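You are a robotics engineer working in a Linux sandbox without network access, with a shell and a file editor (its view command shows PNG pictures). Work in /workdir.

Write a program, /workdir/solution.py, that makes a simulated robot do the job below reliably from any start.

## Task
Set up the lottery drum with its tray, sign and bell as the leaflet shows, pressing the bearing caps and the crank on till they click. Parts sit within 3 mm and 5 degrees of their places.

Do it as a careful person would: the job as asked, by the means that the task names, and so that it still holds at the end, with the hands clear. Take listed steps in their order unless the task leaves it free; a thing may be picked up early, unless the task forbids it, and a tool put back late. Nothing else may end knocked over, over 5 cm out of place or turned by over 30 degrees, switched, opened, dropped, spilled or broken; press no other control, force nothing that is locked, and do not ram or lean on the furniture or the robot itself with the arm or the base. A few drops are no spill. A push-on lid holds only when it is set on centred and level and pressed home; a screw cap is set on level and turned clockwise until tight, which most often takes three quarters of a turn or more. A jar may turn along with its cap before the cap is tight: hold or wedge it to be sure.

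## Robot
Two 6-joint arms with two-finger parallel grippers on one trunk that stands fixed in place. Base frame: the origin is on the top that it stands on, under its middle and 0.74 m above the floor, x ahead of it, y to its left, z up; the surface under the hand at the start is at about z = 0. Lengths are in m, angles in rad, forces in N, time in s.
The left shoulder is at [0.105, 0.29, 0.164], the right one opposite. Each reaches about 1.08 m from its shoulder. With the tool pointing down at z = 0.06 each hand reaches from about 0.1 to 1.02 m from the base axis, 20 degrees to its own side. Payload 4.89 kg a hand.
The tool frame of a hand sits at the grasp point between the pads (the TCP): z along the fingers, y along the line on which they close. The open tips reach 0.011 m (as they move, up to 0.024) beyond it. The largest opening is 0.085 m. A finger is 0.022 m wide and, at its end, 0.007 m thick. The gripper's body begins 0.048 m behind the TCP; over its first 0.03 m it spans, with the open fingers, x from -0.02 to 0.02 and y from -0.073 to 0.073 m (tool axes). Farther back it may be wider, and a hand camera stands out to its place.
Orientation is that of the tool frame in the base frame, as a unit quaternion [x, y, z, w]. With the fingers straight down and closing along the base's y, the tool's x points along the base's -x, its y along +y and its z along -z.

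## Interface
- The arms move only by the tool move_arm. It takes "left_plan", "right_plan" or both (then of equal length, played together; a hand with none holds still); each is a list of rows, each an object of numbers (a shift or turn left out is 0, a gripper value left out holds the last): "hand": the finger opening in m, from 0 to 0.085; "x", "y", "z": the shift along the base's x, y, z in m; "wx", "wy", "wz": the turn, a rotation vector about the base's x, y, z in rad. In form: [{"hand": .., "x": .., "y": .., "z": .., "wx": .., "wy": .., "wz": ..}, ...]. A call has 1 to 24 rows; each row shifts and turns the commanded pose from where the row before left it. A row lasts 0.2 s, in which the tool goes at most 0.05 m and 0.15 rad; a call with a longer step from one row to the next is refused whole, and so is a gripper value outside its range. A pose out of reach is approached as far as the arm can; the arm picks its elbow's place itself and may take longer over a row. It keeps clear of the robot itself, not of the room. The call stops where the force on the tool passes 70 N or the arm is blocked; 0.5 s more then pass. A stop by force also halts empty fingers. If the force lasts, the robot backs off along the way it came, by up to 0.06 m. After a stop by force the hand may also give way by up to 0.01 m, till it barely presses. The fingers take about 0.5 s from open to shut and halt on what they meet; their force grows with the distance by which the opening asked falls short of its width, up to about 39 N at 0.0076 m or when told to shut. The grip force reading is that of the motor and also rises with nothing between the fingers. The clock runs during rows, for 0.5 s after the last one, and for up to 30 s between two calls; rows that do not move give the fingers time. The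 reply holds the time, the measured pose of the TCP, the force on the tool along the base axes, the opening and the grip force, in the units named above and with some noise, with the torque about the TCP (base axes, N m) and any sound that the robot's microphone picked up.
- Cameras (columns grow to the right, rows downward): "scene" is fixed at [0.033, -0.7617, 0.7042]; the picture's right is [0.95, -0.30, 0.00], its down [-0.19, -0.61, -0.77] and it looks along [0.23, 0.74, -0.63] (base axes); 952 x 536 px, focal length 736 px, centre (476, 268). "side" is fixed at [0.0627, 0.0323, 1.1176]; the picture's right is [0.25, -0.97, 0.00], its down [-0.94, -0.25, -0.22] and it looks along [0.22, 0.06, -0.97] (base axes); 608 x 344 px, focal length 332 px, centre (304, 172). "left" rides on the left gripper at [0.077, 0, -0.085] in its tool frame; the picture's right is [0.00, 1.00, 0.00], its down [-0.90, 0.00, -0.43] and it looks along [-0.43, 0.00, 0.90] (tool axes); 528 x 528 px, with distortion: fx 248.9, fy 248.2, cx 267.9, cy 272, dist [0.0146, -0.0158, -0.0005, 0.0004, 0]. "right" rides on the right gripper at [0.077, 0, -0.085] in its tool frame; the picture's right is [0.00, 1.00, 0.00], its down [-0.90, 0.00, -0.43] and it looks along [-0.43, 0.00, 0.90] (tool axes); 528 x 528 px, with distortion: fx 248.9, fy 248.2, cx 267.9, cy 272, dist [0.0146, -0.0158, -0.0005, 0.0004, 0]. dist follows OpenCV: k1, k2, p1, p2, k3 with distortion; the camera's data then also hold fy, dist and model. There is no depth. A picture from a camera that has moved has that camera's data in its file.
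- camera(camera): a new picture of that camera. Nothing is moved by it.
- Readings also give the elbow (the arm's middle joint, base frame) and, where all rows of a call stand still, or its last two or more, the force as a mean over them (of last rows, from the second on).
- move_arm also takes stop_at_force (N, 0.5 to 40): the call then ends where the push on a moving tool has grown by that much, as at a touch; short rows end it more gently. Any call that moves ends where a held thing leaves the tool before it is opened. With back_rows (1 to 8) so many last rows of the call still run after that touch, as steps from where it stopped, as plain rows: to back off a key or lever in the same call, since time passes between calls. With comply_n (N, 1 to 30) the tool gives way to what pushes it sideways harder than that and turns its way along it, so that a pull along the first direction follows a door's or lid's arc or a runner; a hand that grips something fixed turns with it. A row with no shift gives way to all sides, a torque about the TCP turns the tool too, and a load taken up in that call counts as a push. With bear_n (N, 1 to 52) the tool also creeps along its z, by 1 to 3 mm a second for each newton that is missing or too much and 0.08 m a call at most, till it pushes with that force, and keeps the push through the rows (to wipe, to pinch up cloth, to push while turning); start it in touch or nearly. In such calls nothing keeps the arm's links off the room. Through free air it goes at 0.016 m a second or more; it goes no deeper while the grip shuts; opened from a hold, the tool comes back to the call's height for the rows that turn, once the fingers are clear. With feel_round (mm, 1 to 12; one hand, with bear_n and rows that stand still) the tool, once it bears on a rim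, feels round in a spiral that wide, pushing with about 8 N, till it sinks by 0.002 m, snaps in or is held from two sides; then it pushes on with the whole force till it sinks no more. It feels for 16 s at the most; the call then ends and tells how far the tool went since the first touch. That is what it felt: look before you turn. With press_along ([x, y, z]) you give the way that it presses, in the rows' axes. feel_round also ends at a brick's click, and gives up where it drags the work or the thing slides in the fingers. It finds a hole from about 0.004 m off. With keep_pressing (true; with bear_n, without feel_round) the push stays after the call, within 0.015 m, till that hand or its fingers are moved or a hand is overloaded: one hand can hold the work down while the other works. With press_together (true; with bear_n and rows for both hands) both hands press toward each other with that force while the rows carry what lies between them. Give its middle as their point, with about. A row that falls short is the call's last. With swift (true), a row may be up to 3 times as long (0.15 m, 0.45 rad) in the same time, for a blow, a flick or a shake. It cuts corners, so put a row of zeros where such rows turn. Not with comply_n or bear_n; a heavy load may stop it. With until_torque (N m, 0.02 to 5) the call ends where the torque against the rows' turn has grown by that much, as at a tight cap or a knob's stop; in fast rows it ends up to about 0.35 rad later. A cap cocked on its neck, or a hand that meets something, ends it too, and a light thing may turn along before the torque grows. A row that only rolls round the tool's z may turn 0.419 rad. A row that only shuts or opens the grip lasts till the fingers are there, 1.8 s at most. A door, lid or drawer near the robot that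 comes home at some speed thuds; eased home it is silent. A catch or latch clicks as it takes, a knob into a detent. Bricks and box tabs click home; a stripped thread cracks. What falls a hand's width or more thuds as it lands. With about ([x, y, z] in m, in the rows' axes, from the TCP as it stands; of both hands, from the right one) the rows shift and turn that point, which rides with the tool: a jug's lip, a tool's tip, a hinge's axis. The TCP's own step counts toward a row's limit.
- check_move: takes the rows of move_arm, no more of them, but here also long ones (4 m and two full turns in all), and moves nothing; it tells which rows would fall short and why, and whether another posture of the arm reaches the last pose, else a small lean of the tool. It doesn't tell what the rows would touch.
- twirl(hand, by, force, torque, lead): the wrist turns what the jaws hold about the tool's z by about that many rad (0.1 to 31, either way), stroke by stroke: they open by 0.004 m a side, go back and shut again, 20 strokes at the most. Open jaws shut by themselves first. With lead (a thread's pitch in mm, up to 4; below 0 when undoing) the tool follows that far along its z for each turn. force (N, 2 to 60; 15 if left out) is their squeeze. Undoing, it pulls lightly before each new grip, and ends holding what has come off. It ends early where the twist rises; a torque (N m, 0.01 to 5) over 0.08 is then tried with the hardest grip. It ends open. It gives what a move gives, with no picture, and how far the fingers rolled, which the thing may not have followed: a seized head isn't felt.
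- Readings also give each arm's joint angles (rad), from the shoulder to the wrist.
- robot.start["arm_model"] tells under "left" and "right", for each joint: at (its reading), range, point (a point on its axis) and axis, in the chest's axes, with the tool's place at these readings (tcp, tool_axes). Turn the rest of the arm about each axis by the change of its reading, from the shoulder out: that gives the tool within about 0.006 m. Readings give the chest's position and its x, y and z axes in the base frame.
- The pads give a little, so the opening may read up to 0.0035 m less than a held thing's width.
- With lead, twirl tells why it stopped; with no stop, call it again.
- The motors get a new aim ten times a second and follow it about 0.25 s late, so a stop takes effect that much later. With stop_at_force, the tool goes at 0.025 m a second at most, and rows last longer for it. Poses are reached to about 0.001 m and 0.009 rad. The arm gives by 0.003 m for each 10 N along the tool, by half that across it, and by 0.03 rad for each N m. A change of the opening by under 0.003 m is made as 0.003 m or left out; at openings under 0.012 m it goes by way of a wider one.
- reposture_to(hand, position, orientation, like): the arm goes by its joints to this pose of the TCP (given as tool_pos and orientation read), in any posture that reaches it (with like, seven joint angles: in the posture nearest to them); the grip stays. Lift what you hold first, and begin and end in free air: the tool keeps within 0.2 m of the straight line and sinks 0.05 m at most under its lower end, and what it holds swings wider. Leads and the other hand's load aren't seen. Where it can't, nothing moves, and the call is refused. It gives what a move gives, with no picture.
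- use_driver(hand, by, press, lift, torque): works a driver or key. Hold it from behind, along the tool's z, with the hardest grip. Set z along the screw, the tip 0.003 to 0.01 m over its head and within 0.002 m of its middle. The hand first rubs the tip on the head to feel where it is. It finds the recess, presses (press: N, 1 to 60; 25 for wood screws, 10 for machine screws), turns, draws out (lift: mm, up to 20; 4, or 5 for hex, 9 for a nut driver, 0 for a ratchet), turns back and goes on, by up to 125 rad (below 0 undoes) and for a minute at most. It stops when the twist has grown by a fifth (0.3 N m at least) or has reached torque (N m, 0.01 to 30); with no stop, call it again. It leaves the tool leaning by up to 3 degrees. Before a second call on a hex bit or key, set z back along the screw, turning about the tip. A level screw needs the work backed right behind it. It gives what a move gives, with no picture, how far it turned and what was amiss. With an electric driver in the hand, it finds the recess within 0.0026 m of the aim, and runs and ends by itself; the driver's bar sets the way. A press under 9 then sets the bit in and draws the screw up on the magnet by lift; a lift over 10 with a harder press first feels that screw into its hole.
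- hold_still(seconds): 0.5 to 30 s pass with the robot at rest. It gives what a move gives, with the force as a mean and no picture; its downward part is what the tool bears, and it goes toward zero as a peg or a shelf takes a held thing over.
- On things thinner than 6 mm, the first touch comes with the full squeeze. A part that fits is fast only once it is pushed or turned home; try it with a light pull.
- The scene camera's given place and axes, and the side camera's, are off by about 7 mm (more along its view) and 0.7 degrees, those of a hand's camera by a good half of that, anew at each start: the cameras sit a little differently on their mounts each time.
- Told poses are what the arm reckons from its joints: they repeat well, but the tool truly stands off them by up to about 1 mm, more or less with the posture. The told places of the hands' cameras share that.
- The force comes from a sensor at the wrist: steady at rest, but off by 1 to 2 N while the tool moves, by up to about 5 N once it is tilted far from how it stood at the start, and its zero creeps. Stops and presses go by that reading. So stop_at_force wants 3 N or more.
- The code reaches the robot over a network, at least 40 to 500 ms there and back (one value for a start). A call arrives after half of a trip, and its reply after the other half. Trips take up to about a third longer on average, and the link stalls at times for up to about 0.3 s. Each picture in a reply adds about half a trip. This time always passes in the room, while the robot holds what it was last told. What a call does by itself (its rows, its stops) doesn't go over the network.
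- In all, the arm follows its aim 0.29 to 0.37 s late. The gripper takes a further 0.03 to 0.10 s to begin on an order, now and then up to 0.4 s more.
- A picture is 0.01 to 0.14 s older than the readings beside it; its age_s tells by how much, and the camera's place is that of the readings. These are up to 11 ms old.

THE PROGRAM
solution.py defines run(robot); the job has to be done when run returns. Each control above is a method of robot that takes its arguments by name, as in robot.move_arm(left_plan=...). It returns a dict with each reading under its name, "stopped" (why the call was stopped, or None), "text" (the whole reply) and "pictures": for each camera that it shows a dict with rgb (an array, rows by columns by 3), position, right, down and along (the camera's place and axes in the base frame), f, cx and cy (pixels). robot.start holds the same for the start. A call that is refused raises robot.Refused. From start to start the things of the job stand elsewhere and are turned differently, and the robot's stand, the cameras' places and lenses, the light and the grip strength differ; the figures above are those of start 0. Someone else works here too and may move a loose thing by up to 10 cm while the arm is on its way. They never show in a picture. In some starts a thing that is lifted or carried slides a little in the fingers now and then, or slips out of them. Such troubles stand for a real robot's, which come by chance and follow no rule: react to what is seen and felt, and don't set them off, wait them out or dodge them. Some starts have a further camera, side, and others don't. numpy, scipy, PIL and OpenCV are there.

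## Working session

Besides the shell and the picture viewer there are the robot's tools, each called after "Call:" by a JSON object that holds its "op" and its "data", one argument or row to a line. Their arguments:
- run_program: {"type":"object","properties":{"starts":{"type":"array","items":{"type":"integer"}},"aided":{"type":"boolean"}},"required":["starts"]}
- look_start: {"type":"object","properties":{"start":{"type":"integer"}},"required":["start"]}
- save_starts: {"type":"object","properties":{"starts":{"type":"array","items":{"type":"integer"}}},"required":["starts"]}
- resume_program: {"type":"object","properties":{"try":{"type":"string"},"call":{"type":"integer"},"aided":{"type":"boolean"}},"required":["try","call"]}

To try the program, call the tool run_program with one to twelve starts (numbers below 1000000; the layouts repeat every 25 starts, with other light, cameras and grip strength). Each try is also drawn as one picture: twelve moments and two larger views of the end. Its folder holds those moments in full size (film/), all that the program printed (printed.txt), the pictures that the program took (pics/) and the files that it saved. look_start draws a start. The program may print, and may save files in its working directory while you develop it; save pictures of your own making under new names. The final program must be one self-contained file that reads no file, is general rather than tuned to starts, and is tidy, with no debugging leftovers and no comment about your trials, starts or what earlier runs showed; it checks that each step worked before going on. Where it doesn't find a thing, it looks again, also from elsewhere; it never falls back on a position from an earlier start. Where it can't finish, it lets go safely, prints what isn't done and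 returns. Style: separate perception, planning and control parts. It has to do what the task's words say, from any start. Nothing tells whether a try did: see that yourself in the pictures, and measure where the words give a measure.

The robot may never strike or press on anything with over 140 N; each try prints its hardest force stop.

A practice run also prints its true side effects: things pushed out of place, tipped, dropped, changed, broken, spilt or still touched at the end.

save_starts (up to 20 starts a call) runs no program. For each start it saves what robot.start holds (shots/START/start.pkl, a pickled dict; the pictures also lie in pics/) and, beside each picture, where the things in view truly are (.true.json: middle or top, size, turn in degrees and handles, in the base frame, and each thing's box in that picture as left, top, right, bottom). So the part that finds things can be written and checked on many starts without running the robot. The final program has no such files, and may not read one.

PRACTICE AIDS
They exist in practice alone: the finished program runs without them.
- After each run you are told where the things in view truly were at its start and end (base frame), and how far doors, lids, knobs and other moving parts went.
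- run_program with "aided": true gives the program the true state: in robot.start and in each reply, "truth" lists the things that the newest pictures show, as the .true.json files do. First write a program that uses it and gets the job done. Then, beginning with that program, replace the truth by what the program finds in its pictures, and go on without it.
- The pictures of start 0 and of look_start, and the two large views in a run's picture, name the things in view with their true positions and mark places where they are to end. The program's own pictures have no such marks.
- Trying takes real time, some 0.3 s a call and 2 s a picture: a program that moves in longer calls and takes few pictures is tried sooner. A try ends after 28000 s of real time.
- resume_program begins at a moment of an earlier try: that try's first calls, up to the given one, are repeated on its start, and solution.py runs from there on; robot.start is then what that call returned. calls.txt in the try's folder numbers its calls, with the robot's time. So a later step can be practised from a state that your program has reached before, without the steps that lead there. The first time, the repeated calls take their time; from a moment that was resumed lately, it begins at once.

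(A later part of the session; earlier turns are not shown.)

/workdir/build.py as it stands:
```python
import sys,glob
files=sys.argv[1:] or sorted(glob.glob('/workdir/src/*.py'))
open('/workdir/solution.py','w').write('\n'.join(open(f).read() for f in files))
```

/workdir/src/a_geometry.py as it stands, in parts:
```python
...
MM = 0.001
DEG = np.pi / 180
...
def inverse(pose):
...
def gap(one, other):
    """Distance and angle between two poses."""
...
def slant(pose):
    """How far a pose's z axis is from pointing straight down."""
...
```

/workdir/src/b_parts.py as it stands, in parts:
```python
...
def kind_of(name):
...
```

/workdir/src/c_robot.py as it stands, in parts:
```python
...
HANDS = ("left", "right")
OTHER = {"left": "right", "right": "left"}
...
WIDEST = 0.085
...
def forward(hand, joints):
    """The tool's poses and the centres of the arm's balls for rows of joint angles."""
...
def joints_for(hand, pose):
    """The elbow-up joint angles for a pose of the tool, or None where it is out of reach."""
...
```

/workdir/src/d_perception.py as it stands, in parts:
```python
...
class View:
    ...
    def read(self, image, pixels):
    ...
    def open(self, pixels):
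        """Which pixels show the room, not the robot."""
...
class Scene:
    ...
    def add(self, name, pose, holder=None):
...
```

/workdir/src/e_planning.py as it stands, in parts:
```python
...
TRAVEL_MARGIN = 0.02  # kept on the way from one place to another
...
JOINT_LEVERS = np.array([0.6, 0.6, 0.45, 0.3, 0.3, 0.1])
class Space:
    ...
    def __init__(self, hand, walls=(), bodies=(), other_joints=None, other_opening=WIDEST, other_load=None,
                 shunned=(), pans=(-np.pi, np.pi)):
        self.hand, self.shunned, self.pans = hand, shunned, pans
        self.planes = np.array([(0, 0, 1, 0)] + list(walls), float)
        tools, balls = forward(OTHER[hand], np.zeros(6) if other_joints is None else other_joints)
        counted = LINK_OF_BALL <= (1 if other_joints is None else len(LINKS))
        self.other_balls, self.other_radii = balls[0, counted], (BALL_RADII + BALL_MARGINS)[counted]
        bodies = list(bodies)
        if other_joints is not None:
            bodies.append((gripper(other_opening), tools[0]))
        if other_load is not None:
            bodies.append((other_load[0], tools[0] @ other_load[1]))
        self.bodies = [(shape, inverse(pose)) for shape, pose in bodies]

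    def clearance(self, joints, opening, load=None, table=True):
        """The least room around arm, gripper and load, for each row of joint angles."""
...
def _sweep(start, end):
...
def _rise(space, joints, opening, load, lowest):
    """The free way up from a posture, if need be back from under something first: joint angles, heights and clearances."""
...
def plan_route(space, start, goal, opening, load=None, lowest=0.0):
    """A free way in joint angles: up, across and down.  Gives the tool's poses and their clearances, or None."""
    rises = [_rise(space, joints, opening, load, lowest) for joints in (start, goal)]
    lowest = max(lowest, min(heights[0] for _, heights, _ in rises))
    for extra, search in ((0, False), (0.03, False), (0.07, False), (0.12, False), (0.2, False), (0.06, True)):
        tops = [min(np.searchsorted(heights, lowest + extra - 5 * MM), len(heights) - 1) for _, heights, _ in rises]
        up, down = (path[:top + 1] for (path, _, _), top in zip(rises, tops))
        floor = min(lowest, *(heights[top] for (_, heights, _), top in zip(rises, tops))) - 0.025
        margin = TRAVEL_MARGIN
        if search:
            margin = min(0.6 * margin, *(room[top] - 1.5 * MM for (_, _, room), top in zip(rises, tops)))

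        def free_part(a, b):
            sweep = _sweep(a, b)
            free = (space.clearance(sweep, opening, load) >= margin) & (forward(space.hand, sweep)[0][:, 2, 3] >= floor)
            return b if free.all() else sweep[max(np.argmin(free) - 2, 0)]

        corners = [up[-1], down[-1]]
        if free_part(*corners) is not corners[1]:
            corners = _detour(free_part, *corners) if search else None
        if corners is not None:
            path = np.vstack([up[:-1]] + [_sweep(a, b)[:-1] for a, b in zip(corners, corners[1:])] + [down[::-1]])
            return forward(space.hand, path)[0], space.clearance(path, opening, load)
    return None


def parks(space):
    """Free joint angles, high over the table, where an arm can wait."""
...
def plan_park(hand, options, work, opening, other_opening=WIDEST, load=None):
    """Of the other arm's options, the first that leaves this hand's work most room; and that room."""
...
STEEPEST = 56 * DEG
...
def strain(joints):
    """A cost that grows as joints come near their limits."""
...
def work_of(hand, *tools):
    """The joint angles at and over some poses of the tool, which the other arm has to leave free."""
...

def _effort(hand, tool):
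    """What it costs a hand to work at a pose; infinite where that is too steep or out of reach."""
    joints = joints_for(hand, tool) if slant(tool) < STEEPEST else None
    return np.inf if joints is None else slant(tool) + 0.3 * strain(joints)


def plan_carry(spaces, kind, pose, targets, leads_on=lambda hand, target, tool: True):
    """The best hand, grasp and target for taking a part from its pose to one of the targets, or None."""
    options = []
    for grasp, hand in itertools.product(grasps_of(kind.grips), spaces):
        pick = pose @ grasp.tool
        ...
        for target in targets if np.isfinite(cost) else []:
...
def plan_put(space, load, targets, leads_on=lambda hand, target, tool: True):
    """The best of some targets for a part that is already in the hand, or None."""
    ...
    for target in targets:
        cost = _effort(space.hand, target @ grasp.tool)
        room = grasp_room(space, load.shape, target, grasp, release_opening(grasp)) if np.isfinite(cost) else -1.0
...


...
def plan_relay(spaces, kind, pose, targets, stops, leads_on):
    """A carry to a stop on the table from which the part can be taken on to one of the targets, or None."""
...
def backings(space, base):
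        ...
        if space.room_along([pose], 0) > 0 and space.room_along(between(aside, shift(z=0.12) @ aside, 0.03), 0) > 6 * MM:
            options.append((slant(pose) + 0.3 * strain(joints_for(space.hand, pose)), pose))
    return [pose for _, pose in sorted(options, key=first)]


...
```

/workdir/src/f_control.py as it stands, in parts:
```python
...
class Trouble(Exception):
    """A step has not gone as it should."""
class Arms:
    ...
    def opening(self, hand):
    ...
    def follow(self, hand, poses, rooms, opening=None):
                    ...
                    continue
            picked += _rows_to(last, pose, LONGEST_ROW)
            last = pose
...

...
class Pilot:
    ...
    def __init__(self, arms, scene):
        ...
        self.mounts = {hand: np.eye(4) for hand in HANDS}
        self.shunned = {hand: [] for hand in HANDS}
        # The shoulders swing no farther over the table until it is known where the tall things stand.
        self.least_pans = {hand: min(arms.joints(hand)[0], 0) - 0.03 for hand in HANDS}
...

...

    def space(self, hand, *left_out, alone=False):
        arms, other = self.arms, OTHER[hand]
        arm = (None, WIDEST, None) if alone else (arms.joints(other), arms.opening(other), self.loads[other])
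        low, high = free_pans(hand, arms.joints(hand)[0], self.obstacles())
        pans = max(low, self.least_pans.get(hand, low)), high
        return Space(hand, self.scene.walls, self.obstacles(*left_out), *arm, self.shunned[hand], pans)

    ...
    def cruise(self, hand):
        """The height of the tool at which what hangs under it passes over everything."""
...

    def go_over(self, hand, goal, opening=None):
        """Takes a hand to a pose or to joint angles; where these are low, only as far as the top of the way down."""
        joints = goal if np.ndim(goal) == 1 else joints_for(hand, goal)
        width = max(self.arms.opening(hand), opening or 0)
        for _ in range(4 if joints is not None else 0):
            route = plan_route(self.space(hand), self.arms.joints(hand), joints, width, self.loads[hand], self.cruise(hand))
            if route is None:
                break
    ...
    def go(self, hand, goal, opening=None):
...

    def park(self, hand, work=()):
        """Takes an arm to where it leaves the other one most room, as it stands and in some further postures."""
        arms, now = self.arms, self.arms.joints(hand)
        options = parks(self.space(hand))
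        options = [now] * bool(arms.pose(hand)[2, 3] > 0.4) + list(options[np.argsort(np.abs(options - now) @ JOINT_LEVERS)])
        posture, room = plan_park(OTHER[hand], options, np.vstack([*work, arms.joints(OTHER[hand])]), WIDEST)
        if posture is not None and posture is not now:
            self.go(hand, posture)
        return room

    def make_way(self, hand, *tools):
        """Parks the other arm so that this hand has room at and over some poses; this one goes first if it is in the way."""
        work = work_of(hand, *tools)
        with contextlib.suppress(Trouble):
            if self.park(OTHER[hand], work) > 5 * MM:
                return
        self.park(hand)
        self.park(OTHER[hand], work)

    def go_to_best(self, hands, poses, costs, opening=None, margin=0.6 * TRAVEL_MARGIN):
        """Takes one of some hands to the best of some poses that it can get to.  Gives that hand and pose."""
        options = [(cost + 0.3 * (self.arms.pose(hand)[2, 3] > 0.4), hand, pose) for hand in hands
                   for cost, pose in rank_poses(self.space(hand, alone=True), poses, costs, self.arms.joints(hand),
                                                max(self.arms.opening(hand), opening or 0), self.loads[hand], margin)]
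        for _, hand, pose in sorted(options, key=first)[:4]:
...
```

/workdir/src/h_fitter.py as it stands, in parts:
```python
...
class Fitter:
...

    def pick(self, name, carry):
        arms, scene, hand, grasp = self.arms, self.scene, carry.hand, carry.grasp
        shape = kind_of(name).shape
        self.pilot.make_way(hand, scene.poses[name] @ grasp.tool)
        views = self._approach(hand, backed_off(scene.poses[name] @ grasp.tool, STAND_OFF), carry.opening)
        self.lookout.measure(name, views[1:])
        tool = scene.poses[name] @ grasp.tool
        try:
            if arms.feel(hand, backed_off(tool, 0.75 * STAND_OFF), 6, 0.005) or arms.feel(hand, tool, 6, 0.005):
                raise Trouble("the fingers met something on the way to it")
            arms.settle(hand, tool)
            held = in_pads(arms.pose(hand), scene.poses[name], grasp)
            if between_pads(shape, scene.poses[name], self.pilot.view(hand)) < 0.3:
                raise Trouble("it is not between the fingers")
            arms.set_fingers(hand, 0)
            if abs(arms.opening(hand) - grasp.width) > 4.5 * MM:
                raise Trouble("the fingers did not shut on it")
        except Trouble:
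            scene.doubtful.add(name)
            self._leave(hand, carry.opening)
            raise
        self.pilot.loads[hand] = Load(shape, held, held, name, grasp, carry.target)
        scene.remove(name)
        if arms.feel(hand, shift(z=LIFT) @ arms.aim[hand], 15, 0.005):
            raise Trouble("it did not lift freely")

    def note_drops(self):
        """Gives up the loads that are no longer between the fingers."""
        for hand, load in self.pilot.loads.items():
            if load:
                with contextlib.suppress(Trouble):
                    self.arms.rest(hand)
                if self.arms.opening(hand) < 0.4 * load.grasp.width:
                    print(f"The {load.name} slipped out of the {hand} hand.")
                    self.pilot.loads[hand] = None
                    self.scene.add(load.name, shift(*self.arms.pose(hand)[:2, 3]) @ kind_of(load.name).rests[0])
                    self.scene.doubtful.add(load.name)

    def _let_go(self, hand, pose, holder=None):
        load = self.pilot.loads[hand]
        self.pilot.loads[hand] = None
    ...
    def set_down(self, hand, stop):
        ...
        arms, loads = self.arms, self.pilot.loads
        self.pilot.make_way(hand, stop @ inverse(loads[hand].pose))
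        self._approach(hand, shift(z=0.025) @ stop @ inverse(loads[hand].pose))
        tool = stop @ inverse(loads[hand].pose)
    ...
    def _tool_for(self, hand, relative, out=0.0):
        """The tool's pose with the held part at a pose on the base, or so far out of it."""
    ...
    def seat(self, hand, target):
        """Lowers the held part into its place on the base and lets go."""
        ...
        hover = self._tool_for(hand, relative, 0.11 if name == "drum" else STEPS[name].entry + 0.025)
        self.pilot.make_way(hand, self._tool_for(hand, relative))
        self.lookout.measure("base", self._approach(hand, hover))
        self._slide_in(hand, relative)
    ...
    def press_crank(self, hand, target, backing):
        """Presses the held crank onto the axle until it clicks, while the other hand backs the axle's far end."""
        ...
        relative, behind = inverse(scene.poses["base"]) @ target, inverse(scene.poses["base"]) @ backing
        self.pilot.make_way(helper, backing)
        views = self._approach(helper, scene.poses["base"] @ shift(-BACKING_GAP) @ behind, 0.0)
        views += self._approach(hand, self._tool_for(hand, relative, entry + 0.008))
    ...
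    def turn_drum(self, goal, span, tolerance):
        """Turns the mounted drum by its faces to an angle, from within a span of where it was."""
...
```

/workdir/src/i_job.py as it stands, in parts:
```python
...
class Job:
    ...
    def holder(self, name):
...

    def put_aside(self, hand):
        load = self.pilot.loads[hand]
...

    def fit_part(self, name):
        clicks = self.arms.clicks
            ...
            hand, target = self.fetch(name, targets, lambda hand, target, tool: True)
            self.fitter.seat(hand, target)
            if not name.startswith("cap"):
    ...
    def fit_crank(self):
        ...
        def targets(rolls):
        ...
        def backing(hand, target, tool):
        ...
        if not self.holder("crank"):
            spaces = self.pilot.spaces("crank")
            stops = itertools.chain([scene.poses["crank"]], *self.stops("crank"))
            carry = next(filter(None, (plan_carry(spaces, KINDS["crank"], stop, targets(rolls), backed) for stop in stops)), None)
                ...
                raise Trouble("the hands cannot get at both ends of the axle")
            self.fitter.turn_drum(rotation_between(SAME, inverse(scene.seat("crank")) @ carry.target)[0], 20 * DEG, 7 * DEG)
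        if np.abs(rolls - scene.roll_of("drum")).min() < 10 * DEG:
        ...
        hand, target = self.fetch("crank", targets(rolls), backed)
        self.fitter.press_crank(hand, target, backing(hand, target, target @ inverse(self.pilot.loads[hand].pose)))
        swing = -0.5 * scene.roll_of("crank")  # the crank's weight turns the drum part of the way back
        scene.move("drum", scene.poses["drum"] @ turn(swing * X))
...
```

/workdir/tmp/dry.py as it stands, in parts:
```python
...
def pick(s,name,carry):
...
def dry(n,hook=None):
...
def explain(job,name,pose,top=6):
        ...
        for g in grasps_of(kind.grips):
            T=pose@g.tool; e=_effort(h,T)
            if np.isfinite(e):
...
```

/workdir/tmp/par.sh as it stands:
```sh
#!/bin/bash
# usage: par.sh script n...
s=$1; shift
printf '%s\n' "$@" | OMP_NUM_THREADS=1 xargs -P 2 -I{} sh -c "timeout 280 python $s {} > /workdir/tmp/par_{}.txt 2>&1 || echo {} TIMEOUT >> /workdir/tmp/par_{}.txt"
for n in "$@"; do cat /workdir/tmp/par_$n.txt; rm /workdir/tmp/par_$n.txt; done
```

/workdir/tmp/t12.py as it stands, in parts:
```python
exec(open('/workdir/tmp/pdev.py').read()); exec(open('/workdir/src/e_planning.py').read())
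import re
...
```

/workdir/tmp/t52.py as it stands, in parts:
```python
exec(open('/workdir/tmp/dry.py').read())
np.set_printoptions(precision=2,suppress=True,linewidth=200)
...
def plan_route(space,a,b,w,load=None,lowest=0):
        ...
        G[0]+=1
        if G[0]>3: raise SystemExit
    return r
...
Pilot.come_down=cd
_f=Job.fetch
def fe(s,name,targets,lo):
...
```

```bash
cd /workdir && python - <<'E'
p='src/f_control.py'; s=open(p).read()
old=s[s.index("    def park("):s.index("    def go_to_best(")]
new='''    def park(self, hand, work=()):
        """Takes an arm to where it leaves the other one room, also for going to some postures.  Tells whether it did."""
        arms, other, now = self.arms, OTHER[hand], self.arms.joints(hand)
        options, work = parks(self.space(hand)), np.vstack([arms.joints(other), *work])
        options = [now] * bool(arms.pose(hand)[2, 3] > 0.4) + list(options[np.argsort(np.abs(options - now) @ JOINT_LEVERS)])
        for postures in [np.vstack([work, sweep(work[0], work[-1])])] + [work] * 3:
            posture, room = plan_park(other, options, postures, WIDEST)
            if room < (5 * MM if postures is work else TRAVEL_MARGIN):
                continue
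            options = [option for option in options if option is not posture]
            if self.route(other, work[-1], arms.opening(other), posture) is not None:
                with contextlib.suppress(Trouble):
                    if posture is not now:
                        self.go(hand, posture)
                    return True
        return False

    def make_way(self, hand, *tools):
        """Parks the other arm so that this hand can get to some poses; this one goes first if it is in the way."""
        if not self.park(OTHER[hand], work_of(hand, *tools)):
            self.park(hand)
            self.park(OTHER[hand], work_of(hand, *tools))

'''
s=s.replace(old,new)
s=s.replace('''    def space(self, hand, *left_out, alone=False):
        arms, other = self.arms, OTHER[hand]
        arm = (None, WIDEST, None) if alone else (arms.joints(other), arms.opening(other), self.loads[other])
''','''    def space(self, hand, *left_out, alone=False, beside=None):
        """A hand's space without some things, with the other arm as it stands, in another posture, or away."""
        arms, other = self.arms, OTHER[hand]
        posture = arms.joints(other) if beside is None else beside
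        arm = (None, WIDEST, None) if alone else (posture, arms.opening(other), self.loads[other])
''')
s=s.replace("*arm, self.shunned[hand], pans)","*arm, pans, self.shunned[hand], self.mishaps[hand])")
s=s.replace("""        self.shunned = {hand: [] for hand in HANDS}
""","""        self.shunned = {hand: [] for hand in HANDS}  # postures that the robot has refused
        self.mishaps = {hand: [] for hand in HANDS}  # poses of the tool at which work has gone wrong
""")
s=s.replace("""    def go_over(self""","""    def route(self, hand, joints, opening, beside=None):
        space = self.space(hand, beside=beside)
        return plan_route(space, self.arms.joints(hand), joints, opening, self.loads[hand], self.cruise(hand))

    def go_over(self""")
s=s.replace("route = plan_route(self.space(hand), self.arms.joints(hand), joints, width, self.loads[hand], self.cruise(hand))","route = self.route(hand, joints, width)")
s=s.replace('''    def go_to_best(''','''    @contextlib.contextmanager
    def working_at(self, hand, tool):
        """Makes way for work at a pose, and keeps the pose in mind if the work goes wrong."""
        try:
            yield self.make_way(hand, tool)
        except Trouble:
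            self.mishaps[hand].append(tool)
            raise

    def go_to_best(''')
s=s.replace("_rows_to","rows_to")
open(p,'w').write(s)

p='src/e_planning.py'; s=open(p).read()
s=s.replace("            sweep = _sweep(a, b)\n            free = (space.clearance(sweep, opening, load) >= margin) & (forward(space.hand, sweep)[0][:, 2, 3] >= floor)\n            return b if free.all() else sweep[max(np.argmin(free) - 2, 0)]",
"            way = sweep(a, b)\n            free = (space.clearance(way, opening, load) >= margin) & (forward(space.hand, way)[0][:, 2, 3] >= floor)\n            return b if free.all() else way[max(np.argmin(free) - 2, 0)]")
s=s.replace("_sweep(","sweep(")
s=s.replace("""                 shunned=(), pans=(-np.pi, np.pi)):
        self.hand, self.shunned, self.pans = hand, shunned, pans""","""                 pans=(-np.pi, np.pi), shunned=(), mishaps=()):
        self.hand, self.pans, self.shunned, self.mishaps = hand, pans, shunned, mishaps""")
old=s[s.index("def _effort("):s.index("def plan_carry(")]
new='''def _effort(space, tool):
    """What it costs a hand to work at a pose; more where that has gone wrong before, infinite where it cannot."""
    joints = joints_for(space.hand, tool) if slant(tool) < STEEPEST else None
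    if joints is None:
        return np.inf
    gaps = [gap(tool, other) for other in space.mishaps]
    return slant(tool) + 0.3 * strain(joints) + sum(0.2 + 0.3 * (angle < 20 * DEG) for distance, angle in gaps if distance < 0.025)


'''
s=s.replace(old,new).replace("_effort(hand, ","_effort(spaces[hand], ").replace("_effort(space.hand, ","_effort(space, ")
open(p,'w').write(s)

p='src/h_fitter.py'; s=open(p).read()
s=s.replace("_rows_to","rows_to")
s=s.replace("""        self.pilot.make_way(hand, scene.poses[name] @ grasp.tool)
""","").replace("""        self.pilot.make_way(hand, stop @ inverse(loads[hand].pose))
""","").replace("""        self.pilot.make_way(hand, self._tool_for(hand, relative))
""","").replace("""        self.pilot.make_way(helper, backing)
""","")
open(p,'w').write(s)

p='src/i_job.py'; s=open(p).read()
old=s[s.index("    def put_aside("):s.index("    def fit_part(")]
new='''    def pick(self, name, carry):
        with self.pilot.working_at(carry.hand, self.scene.poses[name] @ carry.grasp.tool):
            self.fitter.pick(name, carry)

    def put(self, skill, hand, target):
        with self.pilot.working_at(hand, target @ inverse(self.pilot.loads[hand].pose)):
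            skill(hand, target)

    def put_aside(self, hand):
        load = self.pilot.loads[hand]
        for stops in self.stops(load.name):
            stop = plan_put(self.pilot.space(hand, alone=True), load, stops)
            if stop is not None:
                return self.put(self.fitter.set_down, hand, stop)
        raise Trouble(f"there is no place to set the {load.name} down")

    def lay_ready(self, name, targets, leads_on):
        """Gives a carry of a part to one of the targets.  Where there is none, the part is first set down elsewhere."""
        kind = kind_of(name)
        for _ in range(3):
            spaces, pose = self.pilot.spaces(name), self.scene.poses[name]
            carry = plan_carry(spaces, kind, pose, targets, leads_on)
            if carry:
                return carry
            relay = plan_relay(spaces, kind, pose, targets, self.stops(name), leads_on)
            if relay is None:
                break
            self.pick(name, relay)
            self.put(self.fitter.set_down, relay.hand, relay.target)
        self.scene.doubtful.add(name)
        self.pilot.leeway += 0.03
        raise Trouble("no hand can take it to its place")

    def fetch(self, name, targets, leads_on):
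        """Gets a part into a hand that can take it to one of the targets.  Gives that hand and target."""
        for _ in range(3):
            if not self.holder(name):
                self.pick(name, self.lay_ready(name, targets, leads_on))
            hand = self.holder(name)
            target = plan_put(self.pilot.space(hand, alone=True), self.pilot.loads[hand], targets, leads_on)
            if target is not None:
                return hand, target
            self.put_aside(hand)
        raise Trouble("it does not lie right in the hand")

'''
s=s.replace(old,new)
s=s.replace("self.fitter.seat(hand, target)","self.put(self.fitter.seat, hand, target)")
old=s[s.index("            spaces = self.pilot.spaces(\"crank\")\n            stops"):s.index("            self.fitter.turn_drum(rotation_between")]
s=s.replace(old,'            carry = self.lay_ready("crank", targets(rolls), backed)\n')
s=s.replace("""        self.fitter.press_crank(hand, target, backing(hand, target, target @ inverse(self.pilot.loads[hand].pose)))
""","""        stand = backing(hand, target, target @ inverse(self.pilot.loads[hand].pose))
        with self.pilot.working_at(OTHER[hand], stand):
            self.fitter.press_crank(hand, target, stand)
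""")
open(p,'w').write(s)
p='src/e_planning.py'; s=open(p).read()
s=s.replace("options.append((slant(pose) + 0.3 * strain(joints_for(space.hand, pose)), pose))","options.append((_effort(space, pose, np.pi), pose))")
s=s.replace("def _effort(space, tool):","def _effort(space, tool, steepest=STEEPEST):").replace("joints = joints_for(space.hand, tool) if slant(tool) < STEEPEST else None","joints = joints_for(space.hand, tool) if slant(tool) < steepest else None")
open(p,'w').write(s)
p='tmp/dry.py'; s=open(p).read()
s=s.replace("_effort(h,T)","_effort(sp[h],T)"); open(p,'w').write(s)
p='tmp/t52.py'; s=open(p).read()
s=s.replace("Job.fetch","Job.lay_ready"); open(p,'w').write(s)
E
time tmp/par.sh tmp/t52.py 128 129 131 133 4 2| cut -c1-260
```

```text
== 128
128 OK sim 535 cpu 13 post 1:l/12/0°/0.4 post 2:l/12/0°/0.1 tray:r/50/0°/1.4 drum:r/54/0°/0.2 cap 1:l/37/15°/1.5 cap 2:l/37/15°/1.4 roll -90 crank:r/22/0°/0.6 roll -0 sign:l/6/0°/0.0 bell:r/16/0°/0.3 roll -0
== 129
NO ROUTE left ['roll -90'] pans [-3.14  3.14] w 0.0 load None ['__enter__', 'working_at', 'make_way', 'park', 'route']
    [ 1.35 -0.    0.65  0.65  1.57 -0.  ] [0.   0.06 0.66] {} rise to 0.66 {}
    [ 1.27  0.46  1.29  1.75  1.57 -0.49] [ 0.13 -0.27  0.23] {} rise to 0.26 {'otherarm': 23}
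    other [ 0.92  0.15  1.58  1.45  1.78 -0.63] [0.29 0.01 0.27]
NO ROUTE left ['roll -90'] pans [-3.14  3.14] w 0.0 load None ['__enter__', 'working_at', 'make_way', 'park', 'route']
    [ 1.35 -0.    0.65  0.65  1.57 -0.  ] [0.   0.06 0.66] {} rise to 0.66 {}
    [ 1.27  0.46  1.29  1.75  1.57 -0.49] [ 0.13 -0.27  0.23] {} rise to 0.26 {'otherarm': 23}
    other [ 0.92  0.15  1.58  1.45  1.78 -0.63] [0.29 0.01 0.27]
NO ROUTE left ['crank:l/22/0°/1.1'] pans [-3.14  3.14] w 0.042 load None ['pick', 'pick', '_approach', 'go_over', 'route']
    [ 1.35 -0.    0.65  0.65  1.57 -0.  ] [0.   0.06 0.66] {} rise to 0.66 {}
    [ 1.27  0.58  1.49  2.07  1.57 -0.49] [ 0.13 -0.27  0.09] {'gripper14': -17, 'otherarm': -4} rise to 0.11 {'gripper14': -11, 'otherarm': -10}
    other [ 0.92  0.15  1.58  1.45  1.78 -0.63] [0.29 0.01 0.27]
crank: there is no free way for the left hand.
NO ROUTE left ['roll -90'] pans [-3.14  3.14] w 0.022 load None ['__enter__', 'working_at', 'make_way', 'park', 'route']
    [ 1.35 -0.    0.65  0.65  1.57 -0.  ] [0.   0.06 0.66] {} rise to 0.66 {}
    [ 1.27  0.46  1.29  1.75  1.57 -0.49] [ 0.13 -0.27  0.23] {} rise to 0.26 {'otherarm': 23}
    other [ 0.13 -0.61  2.24  1.68  1.22 -1.43] [ 0.29 -0.17  0.27]
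== 131
NO ROUTE right ['crank:l/22/25°/1.7'] pans [-3.14  3.14] w 0.0 load None ['make_way', 'park', 'go', 'go_over', 'route']
    [1.1  0.63 1.54 1.56 2.59 0.25] [0.39 0.07 0.12] {'self': 9} rise to 0.14 {'self': 15, 'otherarm': 13}
    [ 1.35 -0.25  1.4   1.15  1.57  0.  ] [ 0.01 -0.05  0.49] {} rise to 0.49 {}
    other [ 0.8   0.61  1.08  1.26  1.5  -0.81] [ 0.39 -0.13  0.21]
NO ROUTE right ['crank:l/22/25°/1.7'] pans [-3.14  3.14] w 0.0 load None ['make_way', 'park', 'go', 'go_over', 'route']
    [1.1  0.63 1.54 1.56 2.59 0.25] [0.39 0.07 0.12] {'self': 9} rise to 0.14 {'self': 15, 'otherarm': 13}
    [0.95 0.   0.65 0.65 1.57 0.  ] [ 0.15 -0.07  0.66] {} rise to 0.66 {}
    other [ 0.8   0.61  1.08  1.26  1.5  -0.81] [ 0.39 -0.13  0.21]
NO ROUTE right ['crank:l/22/25°/1.7'] pans [-3.14  3.14] w 0.0 load None ['make_way', 'park', 'go', 'go_over', 'route']
    [1.1  0.63 1.54 1.56 2.59 0.25] [0.39 0.07 0.12] {'self': 9} rise to 0.14 {'self': 15, 'otherarm': 13}
    [1.35 0.   0.65 0.65 1.57 0.  ] [ 0.   -0.06  0.66] {} rise to 0.66 {}
    other [ 0.8   0.61  1.08  1.26  1.5  -0.81] [ 0.39 -0.13  0.21]
NO ROUTE right ['crank:l/22/25°/1.7'] pans [-3.14  3.14] w 0.0 load None ['make_way', 'park', 'go', 'go_over', 'route']
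    [1.1  0.63 1.54 1.56 2.59 0.25] [0.39 0.07 0.12] {'self': 9} rise to 0.14 {'self': 15, 'otherarm': 13}
    [0.   0.   1.05 1.05 1.57 0.  ] [ 0.5  -0.29  0.54] {} rise to 0.54 {}
    other [ 0.8   0.61  1.08  1.26  1.5  -0.81] [ 0.39 -0.13  0.21]
== 133
NO WAY DOWN left [ 0.07 -0.24  0.23] [ 0.07 -0.24  0.14] {'bell3': 27, 'gripper14': 13, 'otherarm': -35}
bell: the way down is not free for the left hand.
133 OK sim 693 cpu 35 post 1:l/12/0°/0.4 post 2:l/12/0°/0.1 tray:r/50/0°/1.2 drum:l/54/0°/0.9 cap 1:r/37/15°/2.9 cap 2:r/37/15°/1.8 crank:l/22/0°/0.7 roll -70 crank:l/22/25°/1.9 roll -0 sign:r/6/0°/0.5 bell:l/16/15°/0.9 bell:l/16/15°/1.2 roll -0
== 4
4 OK sim 609 cpu 27 post 1:r/12/0°/0.7 post 2:l/12/0°/0.1 tray:l/70/15°/2.4 drum:r/54/0°/0.1 cap 1:r/37/15°/1.7 cap 2:l/37/15°/1.6 roll -110 crank:l/22/20°/1.0 roll -0 sign:r/6/0°/0.5 bell:l/16/0°/0.6 roll -0
== 2
2 OK sim 585 cpu 21 post 1:l/12/0°/0.4 post 2:l/12/0°/0.1 tray:r/50/0°/1.2 drum:r/54/0°/0.2 cap 1:r/19/0°/2.1 cap 1:r/37/15°/1.5 cap 2:l/37/15°/1.5 roll -90 crank:r/22/0°/0.6 roll -0 sign:l/6/0°/0.1 bell:r/16/0°/0.3 roll -0
real	1m42.421s
user	3m21.492s
sys	0m0.764s
```

```bash
cd /workdir && python - <<'E'
p='src/f_control.py'; s=open(p).read()
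s=s.replace("""        if not self.park(OTHER[hand], work_of(hand, *tools)):
            self.park(hand)
            self.park(OTHER[hand], work_of(hand, *tools))
""","""        other, work = OTHER[hand], work_of(hand, *tools)
        if not self.park(other, work) and len(work):
            wanted, _ = plan_park(hand, parks(self.space(other, alone=True)), work, WIDEST)
            self.park(hand, [] if wanted is None else [wanted])
            self.park(other, work)
""")
s=s.replace("""        options = [now] * bool(arms.pose(hand)[2, 3] > 0.4) + list(options[np.argsort(np.abs(options - now) @ JOINT_LEVERS)])
""","""        options = sorted(options, key=lambda option: np.abs(option - now) @ JOINT_LEVERS + max(option[0] - 0.45, 0))
        options = [now] * bool(arms.pose(hand)[2, 3] > 0.4) + options
""")
open(p,'w').write(s)
E
sed -i 's/if G\[0\]>3/if G[0]>8/' tmp/t52.py
time tmp/par.sh tmp/t52.py 129 131 133 $(seq 136 165) > tmp/o1.txt; grep -c " OK " tmp/o1.txt; grep -v "^==" tmp/o1.txt | sed -E 's/ OK (sim [0-9]+ cpu [0-9]+).*/ OK \1/' | cut -c1-260
```

```text
30
NO ROUTE left ['roll -90'] pans [-3.14  3.14] w 0.0 load None ['__enter__', 'working_at', 'make_way', 'park', 'route']
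    [ 1.35 -0.    0.65  0.65  1.57  0.  ] [0.   0.06 0.66] {} rise to 0.66 {}
    [ 1.27  0.46  1.29  1.75  1.57 -0.49] [ 0.13 -0.27  0.23] {} rise to 0.26 {'otherarm': 23}
    other [ 0.92  0.15  1.58  1.45  1.78 -0.63] [0.29 0.01 0.27]
129 OK sim 586 cpu 24
NO ROUTE right ['crank:l/22/25°/1.7'] pans [-3.14  3.14] w 0.0 load None ['make_way', 'park', 'go', 'go_over', 'route']
    [1.1  0.63 1.54 1.56 2.59 0.25] [0.39 0.07 0.12] {'self': 9} rise to 0.14 {'self': 15, 'otherarm': 13}
    [0.95 0.   0.65 0.65 1.57 0.  ] [ 0.15 -0.07  0.66] {} rise to 0.66 {}
    other [ 0.8   0.61  1.08  1.26  1.5  -0.81] [ 0.39 -0.13  0.21]
NO ROUTE right ['crank:l/22/25°/1.7'] pans [-3.14  3.14] w 0.0 load None ['make_way', 'park', 'go', 'go_over', 'route']
    [1.1  0.63 1.54 1.56 2.59 0.25] [0.39 0.07 0.12] {'self': 9} rise to 0.14 {'self': 15, 'otherarm': 13}
    [0.   0.   1.05 1.05 1.57 0.  ] [ 0.5  -0.29  0.54] {} rise to 0.54 {}
    other [ 0.8   0.61  1.08  1.26  1.5  -0.81] [ 0.39 -0.13  0.21]
NO ROUTE right ['crank:l/22/25°/1.7'] pans [-3.14  3.14] w 0.0 load None ['make_way', 'park', 'go', 'go_over', 'route']
    [1.1  0.63 1.54 1.56 2.59 0.25] [0.39 0.07 0.12] {'self': 9} rise to 0.14 {'self': 15, 'otherarm': 13}
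    [-0.45 -0.25  1.4   1.15  1.57  0.  ] [ 0.44 -0.45  0.49] {} rise to 0.49 {}
    other [ 0.8   0.61  1.08  1.26  1.5  -0.81] [ 0.39 -0.13  0.21]
NO ROUTE right ['crank:l/22/25°/1.7'] pans [-3.14  3.14] w 0.0 load None ['make_way', 'park', 'go', 'go_over', 'route']
    [1.1  0.63 1.54 1.56 2.59 0.25] [0.39 0.07 0.12] {'self': 9} rise to 0.14 {'self': 15, 'otherarm': 13}
    [-0.45  0.    1.05  1.05  1.57  0.  ] [ 0.51 -0.49  0.54] {} rise to 0.54 {}
    other [ 0.8   0.61  1.08  1.26  1.5  -0.81] [ 0.39 -0.13  0.21]
131 OK sim 553 cpu 72
NO ROUTE right ['cap 1:r/37/15°/2.9'] pans [0.19 3.14] w 0.037 load cap 1 ['make_way', 'park', 'go', 'go_over', 'route']
    [1.21 0.65 1.48 2.06 1.32 1.28] [0.11 0.28 0.05] {'plane0': 21, 'gripper13': -58, 'otherarm': -60} rise to 0.06 {'gripper13': -51, 'otherarm': -59}
    [0.45 0.   0.65 0.65 1.57 0.  ] [ 0.31 -0.15  0.66] {} rise to 0.66 {}
    other [0.97 0.06 1.81 1.88 1.57 1.4 ] [ 0.23 -0.07  0.23]
NO ROUTE right ['cap 1:r/37/15°/2.9'] pans [0.19 3.14] w 0.037 load cap 1 ['make_way', 'park', 'go', 'go_over', 'route']
    [1.21 0.65 1.48 2.06 1.32 1.28] [0.11 0.28 0.05] {'plane0': 21, 'gripper13': -58, 'otherarm': -60} rise to 0.06 {'gripper13': -51, 'otherarm': -59}
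    [0.45 0.   1.05 1.05 1.57 0.  ] [ 0.4  -0.11  0.54] {} rise to 0.54 {}
    other [0.97 0.06 1.81 1.88 1.57 1.4 ] [ 0.23 -0.07  0.23]
133 OK sim 682 cpu 47
136 OK sim 586 cpu 14
137 OK sim 535 cpu 11
NO ROUTE right ['crank:l/22/25°/2.3'] pans [-3.14  3.14] w 0.0 load None ['make_way', 'park', 'go', 'go_over', 'route']
    [1.17 0.62 1.57 1.57 2.59 0.26] [0.35 0.08 0.12] {'self': 10} rise to 0.13 {'self': 12}
    [-0.45 -0.25  1.4   1.15  1.57  0.  ] [ 0.44 -0.45  0.49] {} rise to 0.49 {}
    other [ 0.81  0.54  1.19  1.31  1.48 -0.75] [ 0.36 -0.12  0.21]
NO ROUTE right ['crank:l/22/25°/2.3'] pans [-3.14  3.14] w 0.0 load None ['make_way', 'park', 'go', 'go_over', 'route']
    [1.17 0.62 1.57 1.57 2.59 0.26] [0.35 0.08 0.12] {'self': 10} rise to 0.13 {'self': 12}
    [0.   0.   1.05 1.05 1.57 0.  ] [ 0.5  -0.29  0.54] {} rise to 0.54 {}
    other [ 0.81  0.54  1.19  1.31  1.48 -0.75] [ 0.36 -0.12  0.21]
NO ROUTE right ['crank:l/22/25°/2.3'] pans [-3.14  3.14] w 0.0 load None ['make_way', 'park', 'go', 'go_over', 'route']
    [1.17 0.62 1.57 1.57 2.59 0.26] [0.35 0.08 0.12] {'self': 10} rise to 0.13 {'self': 12}
    [-0.45  0.    1.05  1.05  1.57  0.  ] [ 0.51 -0.49  0.54] {} rise to 0.54 {}
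    other [ 0.81  0.54  1.19  1.31  1.48 -0.75] [ 0.36 -0.12  0.21]
NO ROUTE right ['crank:l/22/25°/2.3'] pans [-3.14  3.14] w 0.0 load None ['make_way', 'park', 'go', 'go_over', 'route']
    [1.17 0.62 1.57 1.57 2.59 0.26] [0.35 0.08 0.12] {'self': 10} rise to 0.13 {'self': 12}
    [ 1.35 -0.25  1.4   1.15  1.57  0.  ] [ 0.01 -0.05  0.49] {} rise to 0.49 {}
    other [ 0.81  0.54  1.19  1.31  1.48 -0.75] [ 0.36 -0.12  0.21]
138 OK sim 597 cpu 62
PICK cap 2 [0.17 0.37 0.  ]
  left 22 reachable, 0 free; pans [-3.14  3.14]
     room -0 w37 slant 30 z [-0.3  0.4 -0.9] x [-0.5  0.7  0.5] {'self': -3} {'self': 0} other -2
     room -2 w37 slant 30 z [-0.3  0.4 -0.9] x [-0.5  0.7  0.5] {'self': -5} {'self': -2} other -5
     room -3 w37 slant 30 z [-0.3  0.4 -0.9] x [ 0.5 -0.7 -0.5] {'self': -3} {'self': 10, 'plane0': 6} other -2
  right 94 reachable, 0 free; pans [-0.91  3.14]
     room -2 w37 slant 15 z [-0.1  0.2 -1. ] x [ 0.5 -0.8 -0.3] {'self': 11, 'plane0': 7, 'drum9': -2, 'otherarm': 6} {'self': 9, 'plane0': 9, 'drum9': -2, 'otherarm': 7} other 5
     room -2 w37 slant 15 z [-0.1  0.2 -1. ] x [ 0.5 -0.8 -0.3] {'self': 7, 'drum9': -2, 'otherarm': 3} {'self': 6, 'drum9': -2, 'otherarm': 4} other 2
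     room -2 w37 slant 15 z [-0.1  0.2 -1. ] x [ 0.5 -0.8 -0.3] {'self': 4, 'drum9': -2, 'otherarm': -1} {'self': 2, 'drum9': -2, 'otherarm': 1} other -1
SEAT [0.34 0.13 0.13]
  left 112 reachable, 14 free; pans [-3.14  3.14]
     room 3 w37 slant 15 z [-0.3 -0.1 -1. ] x [-0.9 -0.2  0.3] {'post7': 3, 'drum9': 4} {'post7': 9, 'drum9': 5} other 40
     room 3 w37 slant 15 z [-0.3 -0.1 -1. ] x [ 0.9  0.2 -0.3] {'post7': 3, 'drum9': 4} {'post7': 9, 'drum9': 5} other 40
     room 3 w37 slant 45 z [-0.7 -0.1 -0.7] x [-0.7 -0.1  0.7] {'post7': 3, 'drum9': 6} {'plane1': 16, 'leaflet0': 24, 'post7': 9, 'drum9': 7} other 40
  right 112 reachable, 14 free; pans [-0.91  3.14]
     room 3 w37 slant 30 z [-0.5 -0.1 -0.9] x [-0.8 -0.2  0.5] {'post7': 3, 'drum9': 5} {'post7': 9, 'drum9': 5} other 40
     room 3 w37 slant 30 z [-0.5 -0.1 -0.9] x [ 0.8  0.2 -0.5] {'post7': 3, 'drum9': 5} {'post7': 9, 'drum9': 5} other 40
     room 3 w37 slant 45 z [-0.7 -0.1 -0.7] x [-0.7 -0.1  0.7] {'post7': 3, 'drum9': 6} {'plane1': 15, 'leaflet0': 24, 'post7': 9, 'drum9': 7} other 40
NO ROUTE right ['sign:r/6/15°/1.9'] pans [-3.14  3.14] w 0.085 load None ['pick', 'pick', '_approach', 'go_over', 'route']
    [ 0.   -0.25  1.4   1.15  1.57  0.  ] [ 0.41 -0.29  0.49] {} rise to 0.49 {}
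    [1.19 1.12 0.3  1.16 1.5  0.25] [0.22 0.38 0.15] {'mast13': 13, 'gripper14': -33, 'otherarm': 2} rise to 0.15 {'mast13': 13, 'gripper14': -33, 'otherarm': 2}
    other [ 0.64 -0.03  1.81  1.78  1.57 -0.41] [0.36 0.03 0.27]
sign: there is no free way for the right hand.
NO ROUTE right ['sign:r/6/15°/2.4'] pans [-3.14  3.14] w 0.085 load None ['pick', 'pick', '_approach', 'go_over', 'route']
    [ 0.   -0.25  1.4   1.15  1.57  0.  ] [ 0.41 -0.29  0.49] {} rise to 0.49 {}
    [ 1.19  1.12  0.3   1.16  1.5  -2.89] [0.22 0.38 0.15] {'mast13': 13, 'gripper14': -33, 'otherarm': 2} rise to 0.15 {'mast13': 13, 'gripper14': -33, 'otherarm': 2}
    other [ 0.64 -0.03  1.81  1.78  1.57 -0.41] [0.36 0.03 0.27]
sign: there is no free way for the right hand.
STOPPED gave up on the sign
140 FAILED sim 451 cpu 30 post 1:l/12/0°/0.4 post 2:r/12/0°/0.5 tray:l/70/15°/2.6 drum:r/54/0°/0.2 cap 1:l/37/15°/1.6 cap 2:l/37/15°/1.5 roll -90 crank:r/22/0°/0.6 roll -0 sign:r/6/15°/1.9 sign:r/6/15°/2.4
141 OK sim 541 cpu 17
142 OK sim 558 cpu 14
143 OK sim 533 cpu 12
144 OK sim 541 cpu 15
145 OK sim 583 cpu 34
146 OK sim 592 cpu 24
147 OK sim 590 cpu 23
148 OK sim 546 cpu 14
149 OK sim 517 cpu 20
150 OK sim 564 cpu 17
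151 OK sim 588 cpu 21
152 OK sim 580 cpu 16
153 OK sim 589 cpu 22
154 OK sim 546 cpu 14
155 OK sim 541 cpu 13
156 OK sim 604 cpu 17
157 OK sim 631 cpu 17
NO ROUTE right ['post 2:l/12/0°/0.1'] pans [-3.14  3.14] w 0.085 load None ['__enter__', 'working_at', 'make_way', 'park', 'route']
    [-0.   -0.25  1.4   1.15  1.57  0.  ] [ 0.41 -0.29  0.49] {} rise to 0.49 {}
    [ 1.19  0.98  0.41  1.32  1.32 -1.84] [0.18 0.42 0.23] {'mast13': 20} rise to 0.23 {'mast13': 20}
    other [ 0.71 -0.15  2.14  2.    1.57  1.14] [0.27 0.06 0.18]
158 OK sim 542 cpu 24
159 OK sim 584 cpu 22
160 OK sim 610 cpu 18
PICK cap 2 [0.16 0.48 0.  ]
  left 24 reachable, 4 free; pans [-3.14  3.14]
     room 3 w37 slant 45 z [-0.5 -0.5 -0.7] x [ 0.5  0.5 -0.7] {'self': 5, 'plane0': 3} {'self': 17, 'plane0': 4} other -5
     room 3 w37 slant 45 z [-0.5 -0.5 -0.7] x [-0.5 -0.5  0.7] {'self': 5, 'plane0': 3} {'self': 11, 'plane0': 4} other -5
     room 2 w37 slant 45 z [-0.5 -0.5 -0.7] x [ 0.5  0.5 -0.7] {'self': 2} {'self': 14, 'plane0': 4} other -10
  right 64 reachable, 0 free; pans [-3.14  3.14]
     room -33 w19 slant 30 z [-0.3  0.4 -0.9] x [-0.6  0.7  0.5] {'self': -1, 'drum9': -33, 'cap10': -6, 'otherarm': -27} {'self': -5, 'drum9': -33, 'cap10': -6, 'otherarm': -26} other -27
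     room -33 w19 slant 30 z [-0.3  0.4 -0.9] x [ 0.6 -0.7 -0.5] {'self': -1, 'drum9': -33, 'cap10': -6, 'otherarm': -27} {'self': -5, 'drum9': -33, 'cap10': -6, 'otherarm': -26} other -27
     room -34 w19 slant 30 z [-0.3  0.4 -0.9] x [-0.6  0.7  0.5] {'self': 1, 'drum9': -34, 'cap10': -2, 'otherarm': -26} {'self': -4, 'drum9': -34, 'otherarm': -26} other -27
SEAT [0.37 0.21 0.13]
  left 106 reachable, 14 free; pans [-3.14  3.14]
     room 4 w37 slant 30 z [-0.   0.5 -0.9] x [-0.   0.9  0.5] {'self': 21, 'post7': 4, 'drum9': 5} {'self': 21, 'post7': 9, 'drum9': 5} other 21
     room 4 w37 slant 30 z [-0.   0.5 -0.9] x [ 0.  -0.9 -0.5] {'post7': 4, 'drum9': 5} {'post7': 9, 'drum9': 5} other 40
     room 3 w37 slant 15 z [-0.   0.3 -1. ] x [-0.   1.   0.3] {'post7': 3, 'drum9': 4} {'post7': 9, 'drum9': 5} other 40
  right 100 reachable, 14 free; pans [-3.14  3.14]
     room 4 w37 slant 30 z [-0.   0.5 -0.9] x [-0.   0.9  0.5] {'post7': 4, 'drum9': 5} {'post7': 9, 'drum9': 5} other 40
     room 4 w37 slant 30 z [-0.   0.5 -0.9] x [ 0.  -0.9 -0.5] {'post7': 4, 'drum9': 5} {'post7': 9, 'drum9': 5} other 40
     room 3 w37 slant 15 z [-0.   0.3 -1. ] x [-0.   1.   0.3] {'post7': 3, 'drum9': 4} {'post7': 9, 'drum9': 5} other 40
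NO ROUTE right ['bell:l/16/15°/1.0'] pans [-3.14  3.14] w 0.033 load None ['make_way', 'park', 'go', 'go_over', 'route']
    [-0.85 -0.    0.65  0.65  1.57 -0.  ] [ 0.38 -0.59  0.66] {} rise to 0.66 {}
    [0.95 0.   0.65 0.65 1.57 0.  ] [ 0.15 -0.07  0.66] {} rise to 0.66 {}
    other [ 1.29  0.24  1.77  1.93  1.91 -1.31] [ 0.15 -0.11  0.17]
162 OK sim 562 cpu 24
163 OK sim 563 cpu 17
164 OK sim 542 cpu 13
165 OK sim 552 cpu 31
real	6m52.540s
user	13m7.014s
sys	0m3.388s
```

```bash
cd /workdir && python - <<'E'
p='src/f_control.py'; s=open(p).read()
s=s.replace("if room < (5 * MM if postures is work else TRAVEL_MARGIN):","if room < (-0.01 if postures is work else TRAVEL_MARGIN):")
s=s.replace("self.route(other, work[-1], arms.opening(other), posture)","self.route(other, work[-1], 0.0, posture)")
s=s.replace("""        width = max(self.arms.opening(hand), opening or 0)
        for _ in range(4 if""","""        width = max(self.arms.opening(hand), opening or 0)
        if opening is not None and self.space(hand).clearance(self.arms.joints(hand), width) > TRAVEL_MARGIN:
            width = opening
        for _ in range(4 if""")
open(p,'w').write(s)
p='src/e_planning.py'; s=open(p).read()
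s=s.replace("""    rises = [_rise(space, joints""","""    if space.clearance(goal, opening, load) < -MM:
        return None
    rises = [_rise(space, joints""")
open(p,'w').write(s)
E
time tmp/par.sh tmp/t52.py 133 140 | cut -c1-250
```

```text
== 133
NO ROUTE left ['crank:l/22/0°/0.7'] pans [-3.14  3.14] w 0.0 load None ['td', 'turn_drum', 'make_way', 'park', 'route']
    [ 0.86  0.37  1.29  1.24  1.43 -1.27] [ 0.29 -0.1   0.27] {} rise to 0.46 {}
    [1.31 0.13 1.45 1.47 2.17 1.77] [ 0.2  -0.09  0.37] {'gripper14': -7} rise to 0.37 {'gripper14': -7}
    other [ 1.35 -0.    0.65  0.65  1.57 -0.  ] [ 0.   -0.06  0.66]
NO ROUTE left ['crank:l/22/0°/0.7'] pans [-3.14  3.14] w 0.0 load None ['td', 'turn_drum', 'make_way', 'park', 'route']
    [ 0.86  0.37  1.29  1.24  1.43 -1.27] [ 0.29 -0.1   0.27] {} rise to 0.46 {}
    [1.31 0.13 1.45 1.47 2.17 1.77] [ 0.2  -0.09  0.37] {'gripper14': -7} rise to 0.37 {'gripper14': -7}
    other [ 1.35 -0.    0.65  0.65  1.57 -0.  ] [ 0.   -0.06  0.66]
133 OK sim 655 cpu 38 post 1:l/12/0°/0.4 post 2:l/12/0°/0.1 tray:r/50/0°/1.2 drum:l/54/0°/0.9 cap 1:r/37/15°/2.9 cap 2:r/37/15°/1.8 crank:l/22/0°/0.7 roll -70 crank:l/22/25°/1.9 roll -0 sign:r/6/0°/0.5 bell:l/16/15°/0.9 roll -0
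== 140
NO ROUTE right ['sign:r/6/15°/1.9'] pans [-3.14  3.14] w 0.0 load sign ['__enter__', 'working_at', 'make_way', 'park', 'route']
    [1.2  1.02 0.58 1.35 1.5  0.25] [0.21 0.37 0.12] {'rack2': 7, 'mast12': 14, 'otherarm': 12} rise to 0.13 {'rack2': 26, 'mast12': 14, 'gripper13': 22, 'otherarm': 20}
    [ 0.95  0.4   1.2   1.41  1.76 -0.78] [0.34 0.13 0.29] {'gripper13': -3} rise to 0.32 {'gripper13': -3}
    other [ 0.45 -0.25  1.4   1.15  1.57 -0.  ] [0.32 0.15 0.49]
140 OK sim 568 cpu 20 post 1:l/12/0°/0.4 post 2:r/12/0°/0.5 tray:l/70/15°/2.6 drum:r/54/0°/0.2 cap 1:l/37/15°/1.6 cap 2:l/37/15°/1.5 roll -90 crank:r/22/0°/0.6 roll -0 sign:r/6/15°/1.9 bell:r/16/0°/0.1 roll -0
real	0m38.381s
user	0m58.895s
sys	0m0.223s
```

```bash
cd /workdir && python build.py src/*.py exp/trace.py exp/scan.py && python -c "import solution"
```

```text
(no output)
```

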